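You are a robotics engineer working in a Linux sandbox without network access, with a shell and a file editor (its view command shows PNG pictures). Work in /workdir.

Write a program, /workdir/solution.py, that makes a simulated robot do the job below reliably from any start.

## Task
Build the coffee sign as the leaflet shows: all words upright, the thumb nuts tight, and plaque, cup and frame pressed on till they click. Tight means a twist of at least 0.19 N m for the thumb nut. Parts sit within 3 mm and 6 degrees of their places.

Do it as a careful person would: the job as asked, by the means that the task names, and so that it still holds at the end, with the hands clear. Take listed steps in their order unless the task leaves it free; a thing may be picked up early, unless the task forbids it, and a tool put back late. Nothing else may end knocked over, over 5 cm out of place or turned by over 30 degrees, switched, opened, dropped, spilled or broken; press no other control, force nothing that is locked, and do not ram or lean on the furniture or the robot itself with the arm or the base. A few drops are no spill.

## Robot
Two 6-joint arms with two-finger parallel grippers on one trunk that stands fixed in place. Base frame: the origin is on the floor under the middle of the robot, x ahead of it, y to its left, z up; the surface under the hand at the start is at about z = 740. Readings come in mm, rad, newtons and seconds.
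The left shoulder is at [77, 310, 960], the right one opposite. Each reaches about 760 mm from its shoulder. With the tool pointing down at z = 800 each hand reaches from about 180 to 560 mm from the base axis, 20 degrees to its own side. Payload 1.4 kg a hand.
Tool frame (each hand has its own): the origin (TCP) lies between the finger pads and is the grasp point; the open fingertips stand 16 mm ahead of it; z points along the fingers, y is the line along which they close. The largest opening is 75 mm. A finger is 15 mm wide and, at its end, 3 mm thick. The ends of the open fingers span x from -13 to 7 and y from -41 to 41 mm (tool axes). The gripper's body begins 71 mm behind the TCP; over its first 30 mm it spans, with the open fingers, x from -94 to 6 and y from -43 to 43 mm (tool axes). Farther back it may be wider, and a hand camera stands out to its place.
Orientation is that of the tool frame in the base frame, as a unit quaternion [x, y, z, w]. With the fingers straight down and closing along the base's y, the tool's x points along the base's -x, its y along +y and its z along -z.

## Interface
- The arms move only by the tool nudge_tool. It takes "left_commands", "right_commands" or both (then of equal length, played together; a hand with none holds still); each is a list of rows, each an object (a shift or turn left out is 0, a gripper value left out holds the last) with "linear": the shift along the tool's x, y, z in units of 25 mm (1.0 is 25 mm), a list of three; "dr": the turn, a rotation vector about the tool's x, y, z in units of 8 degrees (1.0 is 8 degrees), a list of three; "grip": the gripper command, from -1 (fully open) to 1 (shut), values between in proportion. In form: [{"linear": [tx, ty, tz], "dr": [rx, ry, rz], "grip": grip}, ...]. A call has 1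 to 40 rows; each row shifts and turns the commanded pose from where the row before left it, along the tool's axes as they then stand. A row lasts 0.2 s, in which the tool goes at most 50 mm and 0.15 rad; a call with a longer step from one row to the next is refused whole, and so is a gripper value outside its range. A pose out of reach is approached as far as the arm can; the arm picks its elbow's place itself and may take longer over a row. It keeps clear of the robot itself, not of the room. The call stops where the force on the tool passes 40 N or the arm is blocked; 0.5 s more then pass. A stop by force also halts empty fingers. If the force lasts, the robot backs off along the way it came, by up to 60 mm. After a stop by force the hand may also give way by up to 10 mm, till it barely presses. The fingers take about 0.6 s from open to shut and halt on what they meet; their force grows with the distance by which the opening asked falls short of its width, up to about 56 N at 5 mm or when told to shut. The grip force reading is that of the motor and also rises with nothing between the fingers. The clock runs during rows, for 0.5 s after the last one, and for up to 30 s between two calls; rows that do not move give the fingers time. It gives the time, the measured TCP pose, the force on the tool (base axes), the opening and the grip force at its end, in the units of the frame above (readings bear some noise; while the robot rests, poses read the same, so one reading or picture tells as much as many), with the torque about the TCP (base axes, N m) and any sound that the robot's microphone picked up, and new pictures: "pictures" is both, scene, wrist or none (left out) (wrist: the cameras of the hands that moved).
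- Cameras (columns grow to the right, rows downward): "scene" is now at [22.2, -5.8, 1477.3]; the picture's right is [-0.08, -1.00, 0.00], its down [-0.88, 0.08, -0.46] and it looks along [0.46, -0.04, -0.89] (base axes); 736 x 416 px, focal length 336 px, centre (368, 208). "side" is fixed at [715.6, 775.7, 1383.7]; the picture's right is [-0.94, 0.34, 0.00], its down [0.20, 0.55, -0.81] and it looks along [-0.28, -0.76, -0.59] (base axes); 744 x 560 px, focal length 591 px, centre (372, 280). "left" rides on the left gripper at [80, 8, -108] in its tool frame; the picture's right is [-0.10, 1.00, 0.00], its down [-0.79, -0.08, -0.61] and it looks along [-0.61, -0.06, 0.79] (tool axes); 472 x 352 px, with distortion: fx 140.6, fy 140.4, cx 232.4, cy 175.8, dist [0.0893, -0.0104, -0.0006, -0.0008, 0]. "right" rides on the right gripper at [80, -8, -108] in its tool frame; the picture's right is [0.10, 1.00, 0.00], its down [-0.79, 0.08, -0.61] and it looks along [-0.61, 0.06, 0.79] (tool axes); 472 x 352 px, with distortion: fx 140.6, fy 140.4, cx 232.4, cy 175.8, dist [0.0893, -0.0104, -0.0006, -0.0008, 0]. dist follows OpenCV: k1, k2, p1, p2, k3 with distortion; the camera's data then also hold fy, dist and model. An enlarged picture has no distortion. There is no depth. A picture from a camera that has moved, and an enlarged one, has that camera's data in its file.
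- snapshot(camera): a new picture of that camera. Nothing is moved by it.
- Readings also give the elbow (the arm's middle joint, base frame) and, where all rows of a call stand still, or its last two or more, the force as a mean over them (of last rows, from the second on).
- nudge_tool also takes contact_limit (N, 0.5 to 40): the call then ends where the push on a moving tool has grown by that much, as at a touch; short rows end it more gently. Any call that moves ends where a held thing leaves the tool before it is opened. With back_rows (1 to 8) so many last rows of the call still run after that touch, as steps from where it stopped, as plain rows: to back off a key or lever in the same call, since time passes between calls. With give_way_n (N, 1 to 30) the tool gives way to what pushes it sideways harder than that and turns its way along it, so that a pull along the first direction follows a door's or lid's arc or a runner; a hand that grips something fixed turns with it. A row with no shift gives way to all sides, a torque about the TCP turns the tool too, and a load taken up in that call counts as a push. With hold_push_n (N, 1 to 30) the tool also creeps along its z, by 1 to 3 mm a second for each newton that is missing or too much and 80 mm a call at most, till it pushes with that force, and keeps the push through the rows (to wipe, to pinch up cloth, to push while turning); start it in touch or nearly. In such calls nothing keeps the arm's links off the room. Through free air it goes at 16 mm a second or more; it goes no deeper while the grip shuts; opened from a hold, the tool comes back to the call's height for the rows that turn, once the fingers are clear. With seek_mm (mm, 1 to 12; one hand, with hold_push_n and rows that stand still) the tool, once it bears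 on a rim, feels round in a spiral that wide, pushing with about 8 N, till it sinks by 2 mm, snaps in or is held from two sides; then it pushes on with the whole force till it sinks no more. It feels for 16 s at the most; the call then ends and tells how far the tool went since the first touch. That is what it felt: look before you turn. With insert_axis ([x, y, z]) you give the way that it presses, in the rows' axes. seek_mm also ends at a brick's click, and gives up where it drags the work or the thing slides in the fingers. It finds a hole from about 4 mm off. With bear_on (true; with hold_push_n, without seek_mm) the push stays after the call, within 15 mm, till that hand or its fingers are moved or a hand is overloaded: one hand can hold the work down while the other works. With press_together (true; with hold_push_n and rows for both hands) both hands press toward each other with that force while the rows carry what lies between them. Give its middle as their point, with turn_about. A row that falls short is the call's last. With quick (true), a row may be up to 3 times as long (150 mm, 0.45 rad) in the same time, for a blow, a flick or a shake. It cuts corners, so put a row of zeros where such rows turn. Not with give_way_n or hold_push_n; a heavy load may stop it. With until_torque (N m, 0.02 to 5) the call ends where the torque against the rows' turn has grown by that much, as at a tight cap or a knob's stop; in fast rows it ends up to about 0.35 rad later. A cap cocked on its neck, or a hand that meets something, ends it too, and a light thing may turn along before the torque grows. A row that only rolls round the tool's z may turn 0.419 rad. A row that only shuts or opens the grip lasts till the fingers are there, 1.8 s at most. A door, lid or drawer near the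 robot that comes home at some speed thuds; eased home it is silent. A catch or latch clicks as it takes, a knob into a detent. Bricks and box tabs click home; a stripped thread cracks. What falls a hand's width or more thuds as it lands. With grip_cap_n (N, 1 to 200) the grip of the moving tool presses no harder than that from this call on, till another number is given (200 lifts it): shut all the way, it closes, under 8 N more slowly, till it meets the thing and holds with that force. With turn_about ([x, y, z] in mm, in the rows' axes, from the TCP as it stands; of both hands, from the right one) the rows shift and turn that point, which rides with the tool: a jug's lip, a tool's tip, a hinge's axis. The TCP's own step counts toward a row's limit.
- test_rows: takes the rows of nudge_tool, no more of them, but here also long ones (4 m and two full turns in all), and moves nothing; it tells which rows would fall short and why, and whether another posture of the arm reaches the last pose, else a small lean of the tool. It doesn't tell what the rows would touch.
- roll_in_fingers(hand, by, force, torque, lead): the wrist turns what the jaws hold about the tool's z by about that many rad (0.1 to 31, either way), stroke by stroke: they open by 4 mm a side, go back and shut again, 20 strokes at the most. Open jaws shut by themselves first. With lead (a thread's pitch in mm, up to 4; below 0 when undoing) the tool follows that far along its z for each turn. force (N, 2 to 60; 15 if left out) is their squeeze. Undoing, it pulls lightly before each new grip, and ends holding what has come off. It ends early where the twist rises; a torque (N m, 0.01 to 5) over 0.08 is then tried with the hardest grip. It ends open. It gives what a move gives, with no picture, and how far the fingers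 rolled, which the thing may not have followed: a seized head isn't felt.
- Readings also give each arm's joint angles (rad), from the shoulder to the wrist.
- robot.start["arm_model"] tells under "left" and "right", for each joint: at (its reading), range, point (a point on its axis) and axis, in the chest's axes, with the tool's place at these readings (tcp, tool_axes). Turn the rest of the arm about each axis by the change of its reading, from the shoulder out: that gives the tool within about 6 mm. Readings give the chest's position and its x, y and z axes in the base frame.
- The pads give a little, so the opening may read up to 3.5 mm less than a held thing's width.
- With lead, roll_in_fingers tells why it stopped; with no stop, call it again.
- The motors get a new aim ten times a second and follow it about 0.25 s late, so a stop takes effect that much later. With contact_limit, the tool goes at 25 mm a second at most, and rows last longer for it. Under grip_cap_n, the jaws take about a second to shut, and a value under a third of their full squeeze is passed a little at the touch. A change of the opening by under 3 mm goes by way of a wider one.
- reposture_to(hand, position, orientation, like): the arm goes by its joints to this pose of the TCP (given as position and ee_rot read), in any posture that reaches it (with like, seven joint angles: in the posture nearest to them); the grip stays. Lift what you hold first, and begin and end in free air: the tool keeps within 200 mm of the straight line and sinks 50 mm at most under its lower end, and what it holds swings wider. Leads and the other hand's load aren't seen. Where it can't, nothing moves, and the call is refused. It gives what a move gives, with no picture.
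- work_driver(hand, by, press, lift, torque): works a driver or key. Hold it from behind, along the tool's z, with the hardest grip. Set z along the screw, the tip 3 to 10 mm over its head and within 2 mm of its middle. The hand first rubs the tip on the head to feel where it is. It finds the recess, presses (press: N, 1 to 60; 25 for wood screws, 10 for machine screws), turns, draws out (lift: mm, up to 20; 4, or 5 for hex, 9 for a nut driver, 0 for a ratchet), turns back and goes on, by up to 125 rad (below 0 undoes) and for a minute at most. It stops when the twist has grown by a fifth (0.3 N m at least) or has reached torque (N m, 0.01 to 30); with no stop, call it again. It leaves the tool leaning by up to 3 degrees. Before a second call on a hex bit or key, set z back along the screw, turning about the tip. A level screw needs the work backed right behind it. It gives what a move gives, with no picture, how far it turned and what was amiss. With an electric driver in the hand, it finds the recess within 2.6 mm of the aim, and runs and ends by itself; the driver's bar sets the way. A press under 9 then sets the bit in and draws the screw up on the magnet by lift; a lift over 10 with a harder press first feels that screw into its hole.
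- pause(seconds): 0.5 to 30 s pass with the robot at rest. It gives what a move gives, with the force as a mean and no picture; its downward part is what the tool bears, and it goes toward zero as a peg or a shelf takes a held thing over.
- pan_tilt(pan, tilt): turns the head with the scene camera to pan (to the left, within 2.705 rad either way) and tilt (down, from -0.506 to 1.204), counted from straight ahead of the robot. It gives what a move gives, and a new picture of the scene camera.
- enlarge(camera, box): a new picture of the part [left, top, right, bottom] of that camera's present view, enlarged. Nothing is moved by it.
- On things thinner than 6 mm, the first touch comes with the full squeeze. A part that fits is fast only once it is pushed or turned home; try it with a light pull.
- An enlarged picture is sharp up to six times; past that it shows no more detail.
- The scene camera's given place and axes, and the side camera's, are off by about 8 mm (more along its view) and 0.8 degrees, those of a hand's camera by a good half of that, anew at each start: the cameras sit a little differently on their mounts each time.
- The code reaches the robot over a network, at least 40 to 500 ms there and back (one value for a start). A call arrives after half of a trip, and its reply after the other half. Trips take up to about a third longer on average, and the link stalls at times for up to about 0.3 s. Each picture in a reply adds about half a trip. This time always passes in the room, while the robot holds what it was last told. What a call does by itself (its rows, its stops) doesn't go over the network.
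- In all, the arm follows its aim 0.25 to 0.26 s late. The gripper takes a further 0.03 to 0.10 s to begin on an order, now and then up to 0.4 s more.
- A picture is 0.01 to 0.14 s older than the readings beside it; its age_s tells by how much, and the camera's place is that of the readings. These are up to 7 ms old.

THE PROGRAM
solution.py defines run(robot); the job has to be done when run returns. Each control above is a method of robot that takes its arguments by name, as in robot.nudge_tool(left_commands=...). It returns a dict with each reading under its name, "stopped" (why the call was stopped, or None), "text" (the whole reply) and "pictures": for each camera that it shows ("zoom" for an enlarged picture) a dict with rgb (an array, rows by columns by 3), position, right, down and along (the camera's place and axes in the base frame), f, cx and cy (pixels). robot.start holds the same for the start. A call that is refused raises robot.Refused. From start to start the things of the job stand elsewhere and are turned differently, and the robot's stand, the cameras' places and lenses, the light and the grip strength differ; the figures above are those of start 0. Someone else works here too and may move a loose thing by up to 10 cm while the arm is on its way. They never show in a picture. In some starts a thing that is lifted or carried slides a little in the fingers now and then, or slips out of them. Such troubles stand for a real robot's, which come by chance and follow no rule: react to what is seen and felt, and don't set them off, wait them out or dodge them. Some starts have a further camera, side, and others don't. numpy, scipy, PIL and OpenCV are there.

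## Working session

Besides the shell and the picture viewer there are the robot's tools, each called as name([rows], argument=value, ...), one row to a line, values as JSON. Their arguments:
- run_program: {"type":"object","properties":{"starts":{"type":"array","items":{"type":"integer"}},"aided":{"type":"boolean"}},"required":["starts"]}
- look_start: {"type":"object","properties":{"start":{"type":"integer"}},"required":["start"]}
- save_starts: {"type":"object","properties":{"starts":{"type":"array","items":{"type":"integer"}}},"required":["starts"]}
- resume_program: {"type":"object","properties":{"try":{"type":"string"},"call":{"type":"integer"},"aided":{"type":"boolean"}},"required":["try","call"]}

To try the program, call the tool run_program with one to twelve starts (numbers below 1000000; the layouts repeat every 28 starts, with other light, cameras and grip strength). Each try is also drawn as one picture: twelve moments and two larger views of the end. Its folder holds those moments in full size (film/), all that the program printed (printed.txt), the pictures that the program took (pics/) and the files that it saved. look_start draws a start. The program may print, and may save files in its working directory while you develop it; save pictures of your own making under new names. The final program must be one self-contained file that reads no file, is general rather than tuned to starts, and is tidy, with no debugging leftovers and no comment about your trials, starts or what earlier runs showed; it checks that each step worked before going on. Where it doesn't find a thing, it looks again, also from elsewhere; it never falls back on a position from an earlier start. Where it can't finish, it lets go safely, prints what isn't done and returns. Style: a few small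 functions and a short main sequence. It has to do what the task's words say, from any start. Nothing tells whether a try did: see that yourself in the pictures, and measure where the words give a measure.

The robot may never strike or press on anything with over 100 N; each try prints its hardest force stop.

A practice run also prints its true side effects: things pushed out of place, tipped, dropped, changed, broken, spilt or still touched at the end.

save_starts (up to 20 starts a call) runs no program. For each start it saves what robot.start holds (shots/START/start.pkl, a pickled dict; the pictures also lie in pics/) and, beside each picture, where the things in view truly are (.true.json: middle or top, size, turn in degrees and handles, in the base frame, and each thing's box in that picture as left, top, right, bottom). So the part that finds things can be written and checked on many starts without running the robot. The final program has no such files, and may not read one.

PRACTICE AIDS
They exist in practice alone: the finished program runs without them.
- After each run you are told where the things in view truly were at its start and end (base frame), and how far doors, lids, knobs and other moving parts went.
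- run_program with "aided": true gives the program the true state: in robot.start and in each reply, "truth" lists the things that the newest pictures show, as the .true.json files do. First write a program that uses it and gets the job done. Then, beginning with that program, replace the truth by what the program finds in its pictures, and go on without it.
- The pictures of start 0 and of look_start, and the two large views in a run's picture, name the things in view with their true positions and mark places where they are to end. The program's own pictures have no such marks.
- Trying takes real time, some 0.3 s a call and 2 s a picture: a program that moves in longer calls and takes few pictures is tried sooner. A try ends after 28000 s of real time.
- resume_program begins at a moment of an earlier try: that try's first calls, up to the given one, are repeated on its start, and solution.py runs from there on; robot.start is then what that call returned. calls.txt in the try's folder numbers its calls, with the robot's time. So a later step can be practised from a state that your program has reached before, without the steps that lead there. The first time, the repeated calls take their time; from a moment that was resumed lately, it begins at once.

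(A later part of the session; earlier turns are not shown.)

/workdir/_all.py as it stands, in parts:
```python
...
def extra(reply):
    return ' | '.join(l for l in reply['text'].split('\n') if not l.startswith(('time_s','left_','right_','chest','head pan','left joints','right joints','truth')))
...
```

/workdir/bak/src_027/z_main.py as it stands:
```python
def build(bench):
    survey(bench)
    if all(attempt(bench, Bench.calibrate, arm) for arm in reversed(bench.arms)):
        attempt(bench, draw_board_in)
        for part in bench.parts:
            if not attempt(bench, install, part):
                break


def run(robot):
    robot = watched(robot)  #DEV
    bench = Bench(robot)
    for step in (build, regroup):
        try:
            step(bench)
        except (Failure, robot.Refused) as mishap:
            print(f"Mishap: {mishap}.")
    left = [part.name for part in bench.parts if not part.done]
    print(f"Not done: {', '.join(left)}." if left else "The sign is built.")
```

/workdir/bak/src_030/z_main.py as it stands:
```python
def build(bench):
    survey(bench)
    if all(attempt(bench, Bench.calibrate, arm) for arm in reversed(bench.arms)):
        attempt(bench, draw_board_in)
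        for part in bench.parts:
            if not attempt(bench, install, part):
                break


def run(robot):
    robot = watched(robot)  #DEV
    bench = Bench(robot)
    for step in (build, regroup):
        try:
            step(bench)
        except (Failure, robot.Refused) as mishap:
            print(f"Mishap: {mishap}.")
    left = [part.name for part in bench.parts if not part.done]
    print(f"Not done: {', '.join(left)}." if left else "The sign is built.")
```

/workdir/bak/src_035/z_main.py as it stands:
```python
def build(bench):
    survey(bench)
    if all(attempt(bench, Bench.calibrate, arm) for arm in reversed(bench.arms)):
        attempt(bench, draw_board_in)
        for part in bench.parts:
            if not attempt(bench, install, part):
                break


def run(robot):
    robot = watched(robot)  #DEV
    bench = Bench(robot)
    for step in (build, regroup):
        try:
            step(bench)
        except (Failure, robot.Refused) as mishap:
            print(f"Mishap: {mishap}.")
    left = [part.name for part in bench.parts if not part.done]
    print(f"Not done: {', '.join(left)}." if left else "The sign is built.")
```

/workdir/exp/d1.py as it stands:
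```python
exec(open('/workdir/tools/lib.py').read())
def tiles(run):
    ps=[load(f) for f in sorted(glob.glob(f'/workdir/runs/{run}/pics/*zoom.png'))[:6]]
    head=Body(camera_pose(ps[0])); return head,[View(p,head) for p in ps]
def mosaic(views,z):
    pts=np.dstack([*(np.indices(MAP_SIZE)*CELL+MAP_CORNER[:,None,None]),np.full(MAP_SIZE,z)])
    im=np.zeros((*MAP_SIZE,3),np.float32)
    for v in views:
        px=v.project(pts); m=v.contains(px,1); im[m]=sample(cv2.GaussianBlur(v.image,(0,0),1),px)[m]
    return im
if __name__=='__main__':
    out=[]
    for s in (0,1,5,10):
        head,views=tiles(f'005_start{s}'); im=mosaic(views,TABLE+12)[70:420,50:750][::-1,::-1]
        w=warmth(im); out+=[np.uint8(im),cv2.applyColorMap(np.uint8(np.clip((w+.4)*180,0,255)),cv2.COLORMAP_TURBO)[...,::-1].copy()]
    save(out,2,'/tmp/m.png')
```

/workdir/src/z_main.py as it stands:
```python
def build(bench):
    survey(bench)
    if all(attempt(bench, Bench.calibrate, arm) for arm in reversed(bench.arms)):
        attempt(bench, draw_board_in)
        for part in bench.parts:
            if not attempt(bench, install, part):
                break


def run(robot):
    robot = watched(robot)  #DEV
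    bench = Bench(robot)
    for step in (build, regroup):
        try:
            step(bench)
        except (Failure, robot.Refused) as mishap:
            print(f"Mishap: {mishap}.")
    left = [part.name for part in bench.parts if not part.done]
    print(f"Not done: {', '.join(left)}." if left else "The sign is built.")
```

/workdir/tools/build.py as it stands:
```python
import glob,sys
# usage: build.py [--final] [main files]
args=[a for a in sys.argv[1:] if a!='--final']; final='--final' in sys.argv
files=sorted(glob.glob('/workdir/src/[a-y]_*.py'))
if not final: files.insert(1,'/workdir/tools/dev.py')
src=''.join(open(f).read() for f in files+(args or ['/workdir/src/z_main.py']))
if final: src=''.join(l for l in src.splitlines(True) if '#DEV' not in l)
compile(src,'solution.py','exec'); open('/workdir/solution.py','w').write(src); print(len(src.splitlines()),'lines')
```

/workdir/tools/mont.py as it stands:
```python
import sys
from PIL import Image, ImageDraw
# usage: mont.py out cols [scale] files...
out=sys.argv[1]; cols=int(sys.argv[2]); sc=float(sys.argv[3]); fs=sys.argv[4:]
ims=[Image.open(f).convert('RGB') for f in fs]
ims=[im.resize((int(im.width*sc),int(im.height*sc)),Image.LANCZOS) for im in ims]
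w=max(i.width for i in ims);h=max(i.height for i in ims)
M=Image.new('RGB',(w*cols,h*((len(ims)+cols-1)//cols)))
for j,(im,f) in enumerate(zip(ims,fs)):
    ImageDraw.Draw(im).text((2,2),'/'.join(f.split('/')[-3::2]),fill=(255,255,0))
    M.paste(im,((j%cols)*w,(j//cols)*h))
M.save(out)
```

```bash
cd /workdir && python3 tools/mont.py /tmp/a.png 3 0.5 runs/035_start140/dbg/053[abc].jpg runs/035_start140/dbg/058[abc].jpg runs/035_start140/dbg/067[abc].jpg
```

```text
(no output)
```

View /tmp/a.png

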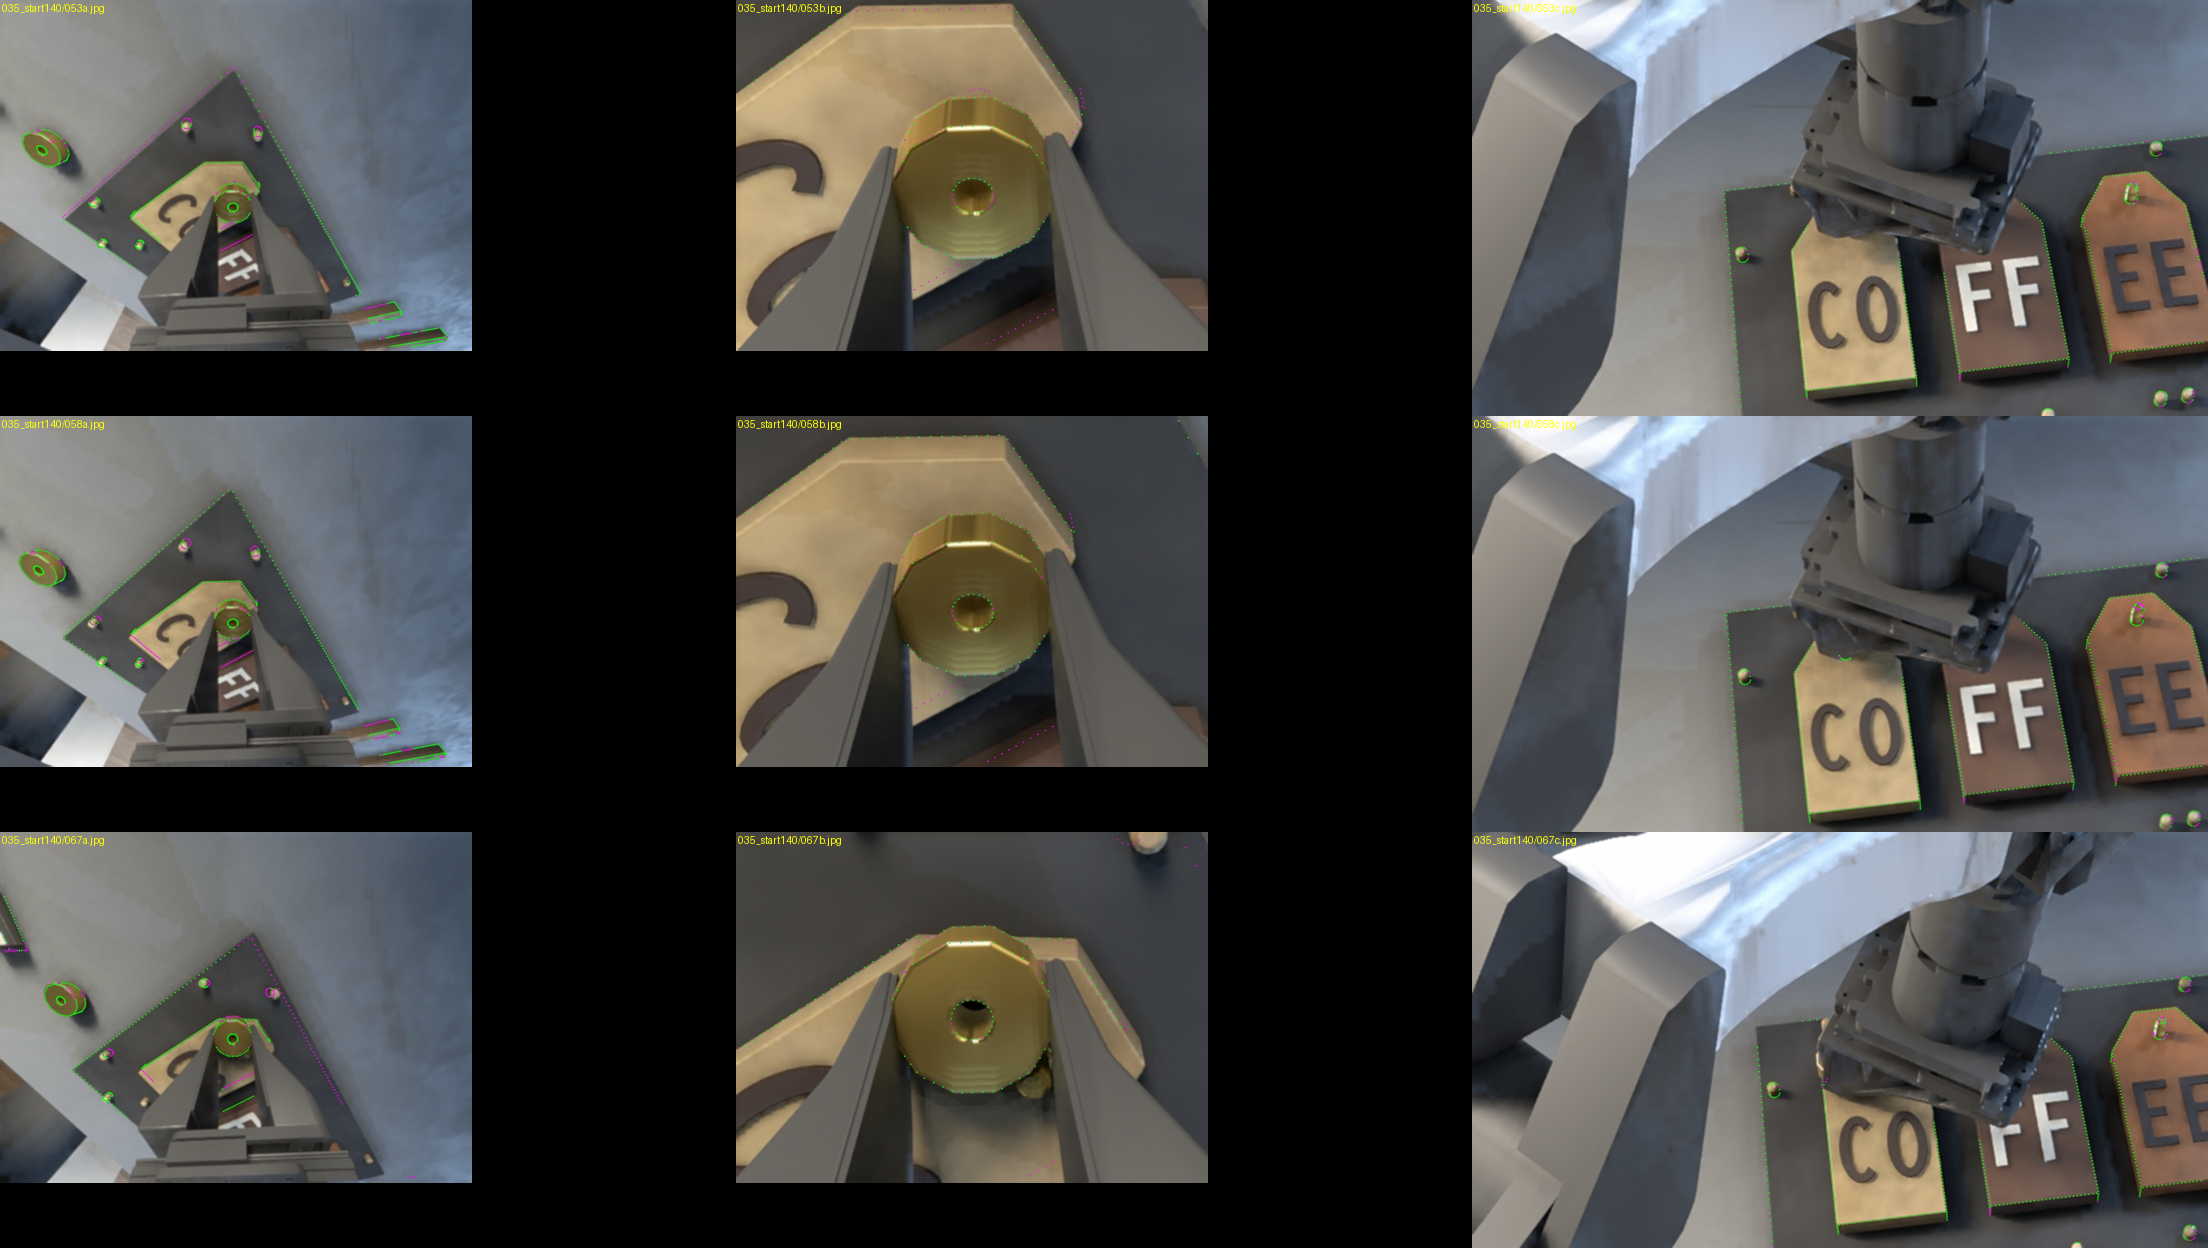

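```bash
cd /workdir && sed -n 255,300p runs/035_start140/calls.txt | cut -c1-150; cat > exp/m18.py <<'E'
def run(robot):
    print(extra(robot.start), {k:v for k,v in robot.start.items() if k.startswith('left')})
    for c in ('scene','side','left','right'):
        try:
            r=robot.snapshot(camera=c); print(c,[(t['name'],t['centre'],t.get('tilt')) for t in r.get('truth',[]) if 'nut' in t['name'] or 'board' in t['name'] or 'leaf' in t['name']])
        except robot.Refused as e: print(e)
E
python3 tools/build.py exp/m18.py
```

```text
255 521.0 s nudge_tool
256 524.0 s nudge_tool
257 527.0 s nudge_tool
258 530.0 s nudge_tool
259 532.9 s nudge_tool
260 535.9 s nudge_tool
261 538.9 s nudge_tool
262 539.1 s enlarge
263 539.5 s enlarge
264 539.9 s enlarge
265 543.9 s nudge_tool
266 546.9 s nudge_tool
267 549.9 s nudge_tool
268 552.9 s nudge_tool
269 555.9 s nudge_tool
270 558.8 s nudge_tool
271 561.8 s nudge_tool
272 562.1 s enlarge
273 562.5 s enlarge
274 562.9 s enlarge
275 566.7 s nudge_tool
276 569.6 s nudge_tool
277 572.6 s nudge_tool
278 572.9 s enlarge
279 573.3 s enlarge
280 573.6 s enlarge
281 577.5 s nudge_tool
282 580.5 s nudge_tool
283 583.5 s nudge_tool
284 586.4 s nudge_tool
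285 589.4 s nudge_tool
286 592.4 s nudge_tool
287 595.4 s nudge_tool
288 595.6 s enlarge
289 596.0 s enlarge
290 596.4 s enlarge
291 600.3 s nudge_tool
292 603.2 s nudge_tool
293 606.2 s nudge_tool
294 609.2 s nudge_tool
295 612.2 s nudge_tool
296 615.2 s nudge_tool
297 618.2 s nudge_tool
298 618.4 s enlarge
299 618.8 s enlarge
300 619.3 s enlarge
1664 lines
```

resume_program(try="035_start140", call=280, aided=true)

```text
start 140: the program ran to its end; ended at 575 s after 4 calls; force stops 0; side effects: cs nut1 is still touched; picture: runs/036_start140/film.png
truly, at the start (base frame, mm): sign board middle [504.0, -41.0, 758.0], turned -84.0 degrees; letter tag middle [472.0, 178.0, 745.0], turned 100.0 degrees; letter tag middle [477.0, 365.0, 745.0], turned -151.0 degrees; letter tag middle [508.0, 260.0, 745.0], turned -89.0 degrees; long frame rail middle [471.0, -235.0, 747.0], turned 2.0 degrees; short frame rail middle [437.0, -382.0, 747.0], turned -93.0 degrees; long frame rail middle [476.0, -451.0, 747.0], turned -177.0 degrees; short frame rail middle [589.0, -343.0, 747.0], turned -90.0 degrees; word plaque middle [314.0, 98.0, 747.0], turned 99.0 degrees; cup ornament middle [301.0, -159.0, 747.0], turned -76.0 degrees; thumb nut middle [373.0, 140.0, 747.0], turned -177.0 degrees; thumb nut middle [394.0, 359.0, 747.0], turned 174.0 degrees; thumb nut middle [714.0, 333.0, 747.0], turned -5.0 degrees; partition wall middle [381.0, -543.0, 783.0], turned -90.0 degrees; end wall middle [436.0, -543.0, 787.0], turned -90.0 degrees
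truly, at the end (base frame, mm): sign board middle [447.0, -35.0, 758.0], turned -82.0 degrees; letter tag middle [455.0, 45.0, 759.0], turned -82.0 degrees; letter tag middle [466.0, -33.0, 759.0], turned -82.0 degrees; letter tag middle [478.0, -110.0, 759.0], turned -82.0 degrees; long frame rail middle [471.0, -235.0, 747.0], turned 2.0 degrees; short frame rail middle [437.0, -382.0, 747.0], turned -93.0 degrees; long frame rail middle [476.0, -451.0, 747.0], turned -177.0 degrees; short frame rail middle [589.0, -343.0, 747.0], turned -90.0 degrees; word plaque middle [383.0, 253.0, 747.0], turned -112.0 degrees; cup ornament middle [301.0, -159.0, 747.0], turned -76.0 degrees; thumb nut middle [373.0, 140.0, 747.0], turned -177.0 degrees; thumb nut middle [495.0, 53.0, 784.0], turned 50.0 degrees; thumb nut middle [714.0, 333.0, 747.0], turned -5.0 degrees; leaflet middle [793.0, 50.0, 873.0], turned -84.0 degrees; partition wall middle [381.0, -543.0, 783.0], turned -90.0 degrees; porch railing middle [381.0, -657.0, 767.0], turned -90.0 degrees
5.98 times; it has an f, cx and cy of its own {'left_position': [489.9, 46.5, 796.5], 'left_ee_rot': [0.801, 0.598, -0.013, 0.023], 'left_ft_force': [-2.7, 3.9, 1.8], 'left_ft_torque': [-0.06, -0.01, -0.03], 'left_opening': 24.5, 'left_grasp_force': 55.7, 'left_joint angles': [0.604, 1.093, 0.0, 0.888, 1.124, 1.531, -1.255], 'left_elbow': [267.6, 159.1, 1078.6]}
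scene [('sign board', [447.0, -35.0, 758.0], 0), ('thumb nut', [373.0, 140.0, 747.0], 0), ('thumb nut', [495.0, 53.0, 784.0], 1), ('thumb nut', [714.0, 333.0, 747.0], 0), ('leaflet', [793.0, 50.0, 873.0], 0)]
side [('sign board', [447.0, -35.0, 758.0], 0), ('thumb nut', [373.0, 140.0, 747.0], 0), ('thumb nut', [495.0, 53.0, 784.0], 1), ('thumb nut', [714.0, 333.0, 747.0], 0), ('leaflet', [793.0, 50.0, 873.0], 0)]
left [('sign board', [447.0, -35.0, 758.0], 0), ('thumb nut', [373.0, 140.0, 747.0], 0), ('thumb nut', [495.0, 53.0, 784.0], 1), ('thumb nut', [714.0, 333.0, 747.0], 0), ('leaflet', [793.0, 50.0, 873.0], 0)]
right [('sign board', [447.0, -35.0, 758.0], 0), ('thumb nut', [373.0, 140.0, 747.0], 0), ('thumb nut', [495.0, 53.0, 784.0], 1), ('thumb nut', [714.0, 333.0, 747.0], 0), ('leaflet', [793.0, 50.0, 873.0], 0)]
```

```bash
cd /workdir && python3 tools/mont.py /tmp/a.png 2 1 runs/035_start140/dbg/052a.jpg runs/035_start140/dbg/053a.jpg runs/035_start140/dbg/055[ab].jpg; tools/lg 035_start140 perched | grep -E "mount|look left|miss|depth" | sed -n 1,60p | cut -c1-140; ls exp tools
```

```text
mount #2 1.7 [-0.43 1.46 10.67]
mount #3 1.0 [8.36 5.38 -4.44]
mount #4 1.69 [-0.44 1.43 10.66]
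mount #8 1.77 [-3.29 0.68 0.26]
mount #9 1.77 [-3.28 0.67 0.26]
mount #10 1.77 [-3.28 0.69 0.26]
 look left #11 [-1.01 14.16 -0.47 -2.93 1.59 5.83] right rail:0.46
 look left #12 [-1.48 -0.08 1.33 0.84 -0.06 0.03] 
 look left #13 [-0.32 -1.17 0.4 0.07 -0.18 0.13] 
 look left #14 [0.61 0.32 1.09 -0.1 0.17 -0.01] plaque:0.97
 look left #15 [0.48 0.84 0.11 -0.14 0.14 -0.22] plaque:0.95
 look left #16 [0.07 -0.38 0.18 0.09 -0.15 0.17] plaque:0.85
 look left #17 [-0.72 -0.21 0.83 0.01 -0.1 -0.11] plaque:0.97
 look left #21 [0.63 0.36 0.58 -0.01 -0.07 0. ] CO tag:0.92 EE tag:0.60
 look left #22 [-0.53 1.01 -0.08 -0.14 0.13 -0.18] CO tag:0.87
 look left #23 [0.4 0.33 -0.15 0.09 -0.01 0.21] CO tag:0.75
 look left #24 [-1.2 -0.01 0.66 0.01 0.09 -0.19] CO tag:0.94
 look left #25 [0.95 0.1 -0.25 -0.15 0.06 -0.14] CO tag:0.93
 look left #26 [0.06 0.18 0.18 -0.13 -0.07 -0.05] CO tag:0.84
 look left #27 [0.73 1.36 0.5 -0.02 0.18 0. ] board:0.79 CO tag:0.92 EE tag:0.44
 look left #28 [-0.15 0.51 -0.12 -0.14 -0.11 -0.07] board:0.82 CO tag:0.93 EE tag:0.38
 miss [-0.19 0.11 0.66 0.09 -0.11 -0.06]
 look left #29 [0.18 -0.73 0.08 -0.03 0.02 0.05] board:0.83 CO tag:0.93 EE tag:0.35
 depth [0.13 0.15 17.37 0.04 0.25 -0.14] 17.51
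 look left #30 [0.37 -0.05 -0.55 0.01 -0.01 0.02] board:0.85 CO tag:0.89 EE tag:0.34
 depth [-0.13 -0.17 0.62 0.11 -0.41 -0.17] 0.88
 look left #31 [1.06 -0.72 1.04 0.01 0.23 0.19] board:0.87
 look left #32 [1.17 0.72 0.03 0.4 0.22 -0.26] FF tag:0.94
 look left #33 [-0.38 0.15 -0.27 -0.09 0.13 0.06] FF tag:0.94
 look left #34 [1.16 -0.35 -0. 0.01 0.21 0.19] board:0.85 FF tag:0.88 left rail:0.48
 look left #35 [-1.21 1.62 0.49 -0.18 -0.06 -0.22] board:0.87 FF tag:0.89 EE tag:0.58 left rail:0.58
 miss [-1.39 1.36 0.36 -0.12 -0.21 0.1 ]
 look left #36 [-0.19 -0.22 0.1 0.13 -0.09 0.01] board:0.86 FF tag:0.89 EE tag:0.55
 miss [0.7 0.46 -0.32 0.25 -0.24 0.08]
 look left #37 [0.66 0.24 0.67 0. 0.07 -0.03] board:0.87 FF tag:0.90 EE tag:0.57 left rail:0.53
 miss [-0.44 -0.54 -1.31 -0.3 -0.04 0.03]
 look left #38 [-0.43 0.22 -0.59 -0.1 0.06 0.08] board:0.86 FF tag:0.89 EE tag:0.59 left rail:0.55
 miss [-0.24 0.17 0.74 0.12 -0.04 0.08]
 look left #39 [-0.31 -0.05 0.29 0.02 -0.1 -0.07] board:0.87 FF tag:0.89 left rail:0.59
 depth [-0.11 -0.17 18.62 0.12 -0.03 0.03] 18.74
 look left #40 [-0.39 -0.06 -0.54 0.14 -0.01 0.01] board:0.86 FF tag:0.86
 depth [0.23 0.03 0.58 0.32 -0.43 -0.01] 0.97
 look left #41 [0.35 0.31 0.84 -0.05 0.08 -0.04] board:0.88 left rail:0.52
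 look left #42 [0.03 -0.39 0.24 0.13 0.16 -0.29] EE tag:0.81
 look left #43 [-0.05 0.84 -0.14 0.19 0.19 0.07] EE tag:0.76
 look left #44 [1.15 -0.28 -0.15 0.16 0.13 0.16] board:0.88 EE tag:0.88
 look left #45 [-0.67 1.33 0.6 -0.25 0.04 -0.12] board:0.87 EE tag:0.87
 miss [-0.23 1.8 3.65 -0.23 -0.06 0.24]
 look left #46 [-0.41 0.09 0.44 0.03 0.05 -0.11] board:0.86 EE tag:0.89
 miss [0.08 0.35 0.61 -0.15 -0.05 0.05]
 look left #47 [0.59 0.06 0.39 0. 0.05 0.04] board:0.84 EE tag:0.89
 depth [0.06 0.15 16.56 -0.07 -0.02 -0.03] 16.63
 look left #48 [-0.49 -0.79 -0.97 0.18 0. 0.09] board:0.82 EE tag:0.81
 depth [0.54 0.74 0.43 0.09 -0.21 -0.24] 0.58
 look left #49 [1.78 -0.32 1.09 -0.14 -0.05 0.05] board:0.88 left rail:0.57
 look left #50 [-0.66 -0.38 0.18 0.01 -0.12 -0.15] CO nut:0.80
 look left #51 [0.43 0. -0.65 -0.07 0.08 0.01] CO nut:0.78
 look left #52 [-1.17 -1.5 0.52 -0. -0.02 0.14] board:0.87 CO nut:0.83
 look left #53 [0.63 -0.48 -0.64 -0.46 0.54 -0.22] board:0.75 CO nut:0.81
 miss [1.44 -0.62 0.45 0.44 0.35 -1.46]
exp:
base.py
cal.pkl
d1.py
d2.py
d3.py
d4.py
d5.py
d6.py
d7.py
d8.py
d9.py
fk.py
geo0.py
h1.py
h2.py
h3.py
m1.py
m10.py
m11.py
m12.py
m13.py
m14.py
m15.py
m16.py
m17.py
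m18.py
m2.py
m3.py
m4.py
m5.py
m6.py
m7.py
m8.py
m9.py
n1.py
n2.py
n3.py
t1.py
t2.py
t3.py
t4.py
t5.py
t6.py
t7.py
t8.py
t9.py

tools:
build.py
dev.py
ed.py
ins.py
lg
lib.py
mock.py
mont.py
sum.py
```

View /tmp/a.png

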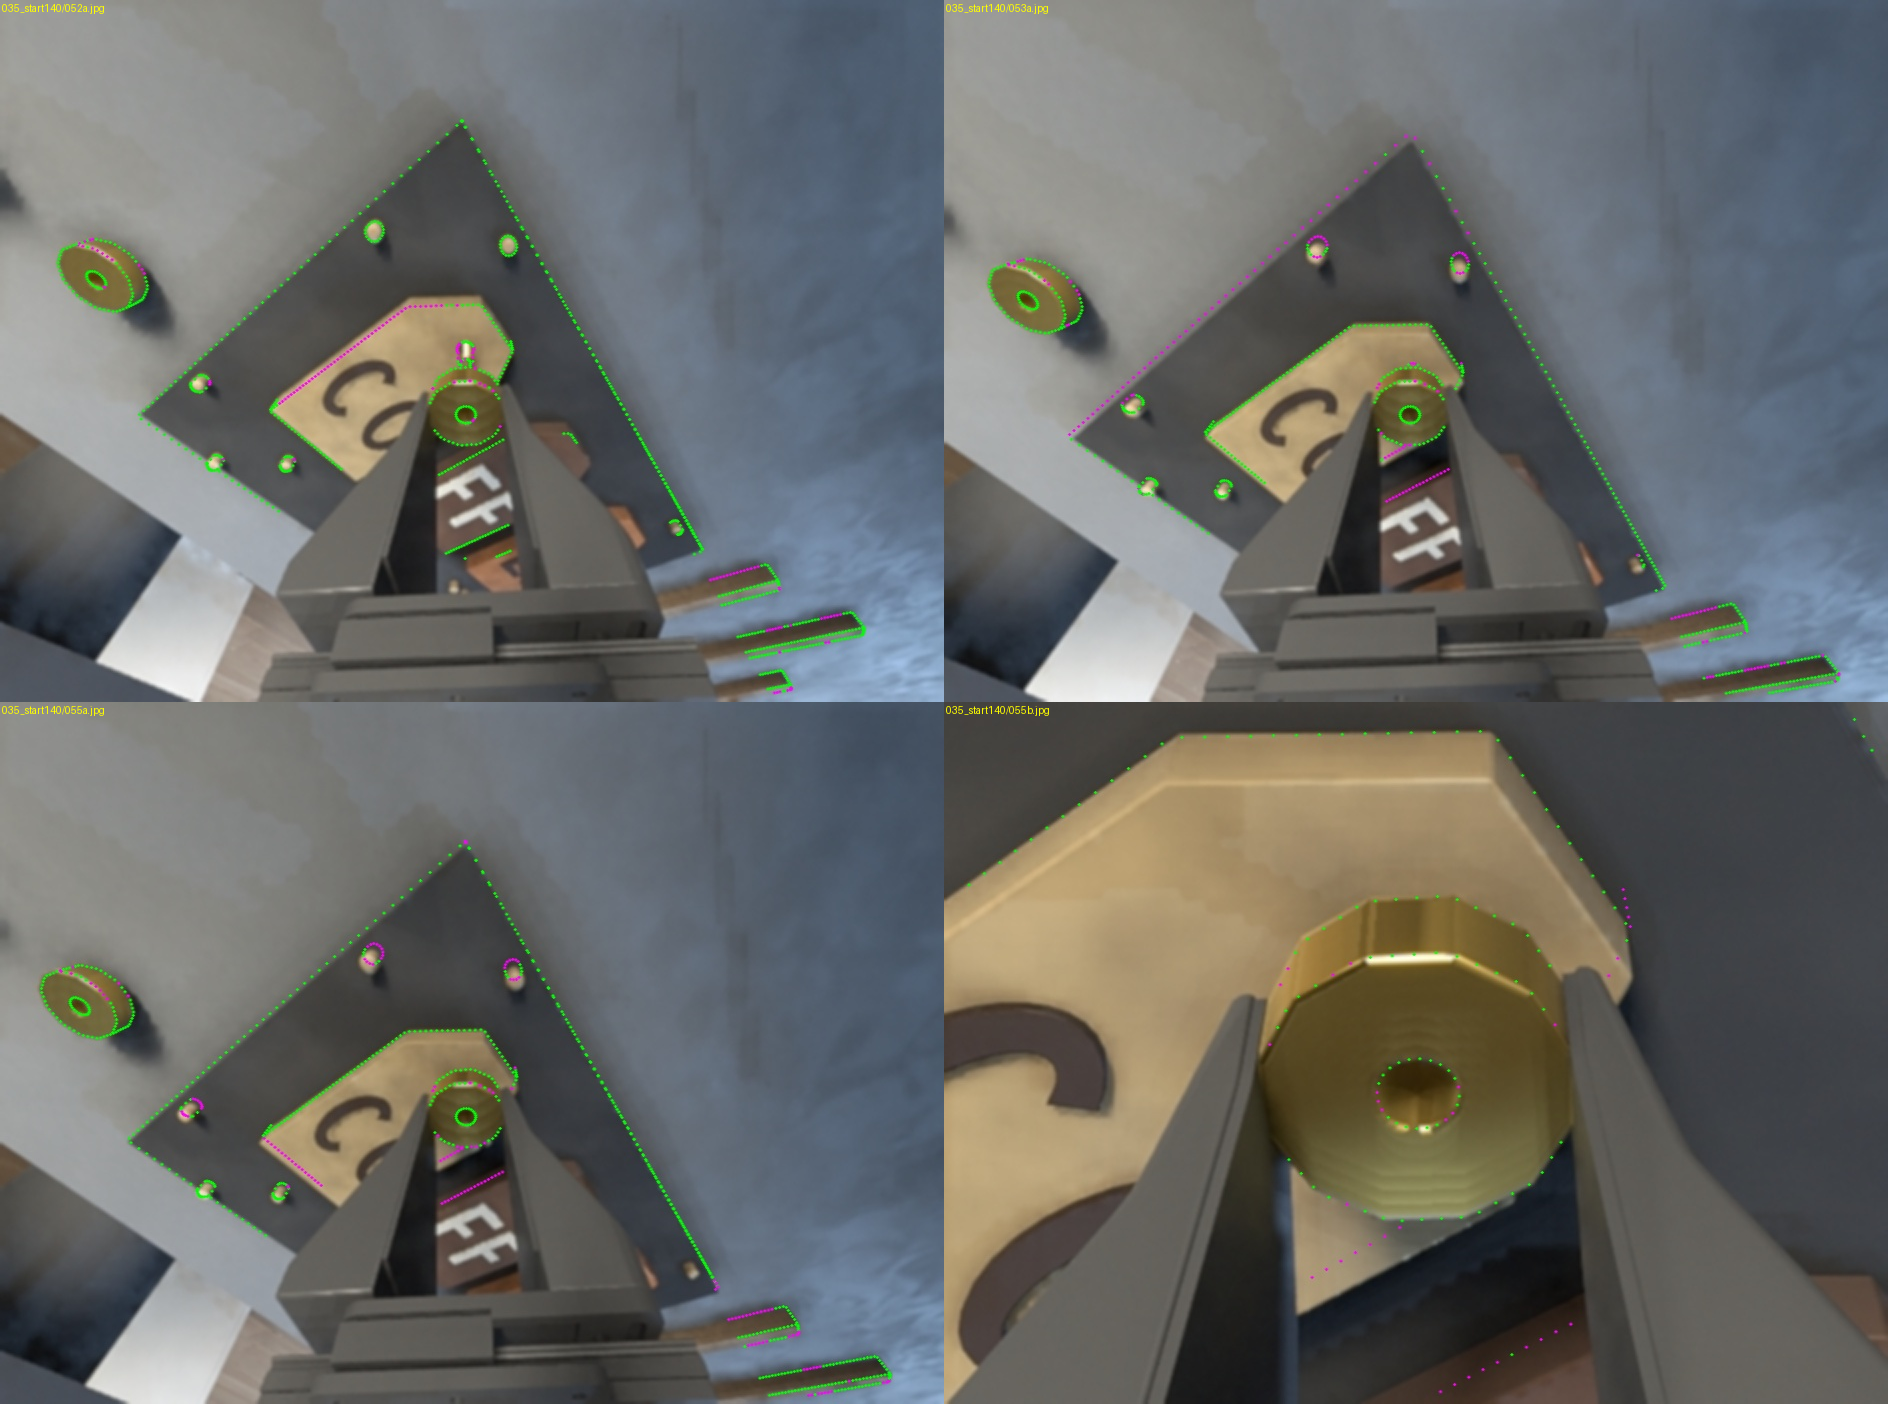

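```bash
cd /workdir && head -1 exp/d[1-8].py; grep -l "dbg/" exp/*.py; cat tools/lib.py; cat exp/d5.py | head -40; cat tools/ins.py
```

```text
==> exp/d1.py <==
exec(open('/workdir/tools/lib.py').read())

==> exp/d2.py <==
__name__='x'; exec(open('/workdir/exp/d1.py').read())

==> exp/d3.py <==
__name__='x'; exec(open('/workdir/exp/d1.py').read())

==> exp/d4.py <==
__name__='x'; exec(open('/workdir/exp/d1.py').read())

==> exp/d5.py <==
__name__='x'; exec(open('/workdir/exp/d1.py').read())

==> exp/d6.py <==
# offline first survey from saved tiles

==> exp/d7.py <==
# offline: board finder on the last survey's tiles, with the last state

==> exp/d8.py <==
# offline: false perched qualities on saved surveys
exp/h1.py
import glob,json,pickle,sys,os
_f=sorted(glob.glob('/workdir/src/[a-y]_*.py')); _f.insert(1,'/workdir/tools/dev.py'); src=''.join(open(f).read() for f in _f)
exec(compile(src,'/workdir/_all.py','exec')); open('/workdir/_all.py','w').write(src)
_LOG[0]=sys.stdout
from PIL import Image
np.set_printoptions(precision=2,suppress=True,linewidth=200)
def load(path):
    j=json.load(open(path[:-4]+'.json')); j['rgb']=np.array(Image.open(path).convert('RGB')); return j
def save(ims,cols,out='/workdir/pics/a.png'):
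    w=max(i.shape[1] for i in ims);h=max(i.shape[0] for i in ims)
    M=Image.new('RGB',(w*cols,h*((len(ims)+cols-1)//cols)))
    for j,im in enumerate(ims): M.paste(Image.fromarray(im),((j%cols)*w,(j//cols)*h))
    M.save(out)
def tw(T):
    t=twist(T); t[3:]/=DEG; return t
SH={'sign board':BOARD,'letter tag':TAG,'long frame rail':LONG_RAIL,'short frame rail':SHORT_RAIL,'word plaque':PLAQUE,'cup ornament':CUP,'thumb nut':NUT}
def truth(start):
    th={}
    for f in glob.glob(f'/workdir/shots/{start%28}/pics/*.true.json'):
        for t in json.load(open(f))['things']: th[(t['name'],tuple(t['centre']))]=t
    out=[]
    for (n,c),t in sorted(th.items()):
        if n in SH:
            T=flat(c[0],c[1],(t['yaw']+(90 if n.startswith('short') else 0))*DEG)
            if n.startswith('cup'): T=T@pose((-3.8,2,0))
            out.append(Body(T,SH[n],name=n))
    return out
__name__='x'; exec(open('/workdir/exp/d1.py').read())
ims=[]
for run in sys.argv[1:]:
    s=int(run.split('start')[1]); head,views=tiles(run); t0=time.time(); ov=Overview(views); tr=truth(s)
    area = np.zeros(MAP_SIZE, np.uint8); stamp(area, rectangle(160, 840, -660, 660), 1); area=area>0
    B=[t for t in tr if t.shape is BOARD][0]
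    g=ov.guesses(BOARD,area)[0]
    if np.cos(yaw_of(g)-yaw_of(B.pose))<0: g=g@flat(0,0,np.pi,0)
    body=Body(g,BOARD)
    fit=Fit(views,[body],{body:spread((6,6,10),(1,1,8))},[],reach=10)
    print(run,tw(inv(g)@body.pose),fit.support(body),fit.quality(body))
    v=max(views,key=lambda v:sum(t.span.sum() for t in fit.traces if t.view is v))
    ims.append(draw(fit,v,1))
save(ims,2,'/tmp/m.png')
import sys,re,glob
num=lambda l:[float(x) for x in re.findall(r'-?\d+\.?\d*(?:e-?\d+)?',l)]
want=sys.argv[2]
for d in sorted(glob.glob(f'/workdir/runs/{sys.argv[1]}')):
    name=''; ms=[]
    for l in open(d+'/log.txt'):
        s=l.strip(); n=num(s)
        if s.startswith('reach'):
            m=re.match(r'reach (.*) (left|right) \[',s); name=m[1]; info=f'{m[2][0].upper()}{n[-1]:.0f} g{n[-3]:.0f},{n[-2]:.0f}'; ms=[]
        elif s.startswith('miss'): ms.append(n)
        elif s.startswith('in hand'): ih=n
        elif s.startswith('pushed'): p=n
        elif s.startswith('depth') and want in name:
            f=lambda v:' '.join(f'{x:5.1f}' for x in v)
            print(d[-2:],f'{name:10s} {info:12s}',len(ms),'miss',f(ms[-1]) if ms else ' '*35,'| read',f(p[-3:-1]),'| end',f(n),'| hand',f([ih[0],ih[2],ih[4]])); ms=[]
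```

```bash
cd /workdir && cat exp/h1.py | head -40
```

```text
# offline replay of a look with a held part, from a dbg pickle
exec(open('/workdir/tools/lib.py').read())
class R: pass
_r=R(); _r.start=pickle.load(open('/workdir/shots/0/start.pkl','rb'))
def scene(run,n):
    d=pickle.load(open(f'/workdir/runs/{run}/dbg/{n:03d}.pkl','rb')); b=Bench(_r)
    im,f,c,name,P,L=d['views'][0]; arm=b.arms[name=='right']; arm.camera.local=L; arm.read=P@inv(L); arm.tool.local=arm.read.copy(); arm.doubt=arm.doubt*0.002
    arm.play=inv(arm.links()[-1])@arm.read
    views=[]
    for im,f,c,name,P,L in d['views']:
        v=View.__new__(View); v.image=np.float32(im); v.f=f; v.centre=c; v.size=np.array(im.shape[1::-1]); v.screens=[]
        v.camera=b.head if name=='scene' else arm.camera
        if name=='scene': b.head.local=L; b.head.parent.local=P@inv(L)
        views.append(v)
    by={t.name:t for t in (b.board,*b.parts)}
    for name,sh,P,par in d['things']: by[name].local=P; b.things.append(by[name])
    for name,sh,P,par in d['things']:
        if par is not None:
            by[name].attach(b.board if par=='board' else arm.tool)
            if par=='':
                arm.held=by[name]; arm.grasp=arm.held.local; arm.opening=GRIPS[arm.held.shape].width-.9
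                for s,j in arm.jaws.items(): j.local=pose((0,s*arm.opening/2,0))
    arm.camera.enlarge=lambda rays:views[0]; arm.camera.view_of=lambda p,m:views[1]; b.head.view_of=lambda p,m:views[-1]
    return b,arm,views
def held_looks(run,want):
    """numbers of looks followed by an 'in hand' line, by part"""
    import re; out=[]; L=open(f'/workdir/runs/{run}/log.txt').read().splitlines()
    for a,c in zip(L,L[1:]):
        if a.startswith('reach'): name=re.match(r'reach (.*) (left|right) \[',a)[1]; k=0
        if a.startswith(' look') and c.startswith('  in hand') and want in name and os.path.exists(f'/workdir/runs/{run}/dbg/'+'%03db.jpg'%int(re.search(r'#(\d+)',a)[1])): out.append((name,k,int(re.search(r'#(\d+)',a)[1]))); k+=1
    return out
shot=lambda *a:''
if sys.argv[0].endswith('h1.py'):
    out=[]
    for run,n in [('027_start81',156),('027_start66',171),('027_start58',held_looks('027_start58','upper')[1][2]),('027_start58',held_looks('027_start58','left rail')[1][2]),('027_start68',held_looks('027_start68','upper')[1][2]),('027_start68',held_looks('027_start68','right rail')[1][2])]:
        b,arm,views=scene(run,n); v=views[-1]; im=np.uint8(np.clip(255*(v.image/255)**.7,0,255)).copy()
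        for body,col in zip(arm.limbs()+arm.hull,[(255,0,0),(0,255,0),(0,0,255),(255,255,0),(255,255,0),(0,255,255),(255,0,255),(255,0,255)]):
            for s in body.shape.solids: cv2.polylines(im,[cv2.convexHull(np.int32(v.project(apply(body.pose,s))))],True,col,1)
        out.append(im)
    save(out,2,'/tmp/m.png')
```

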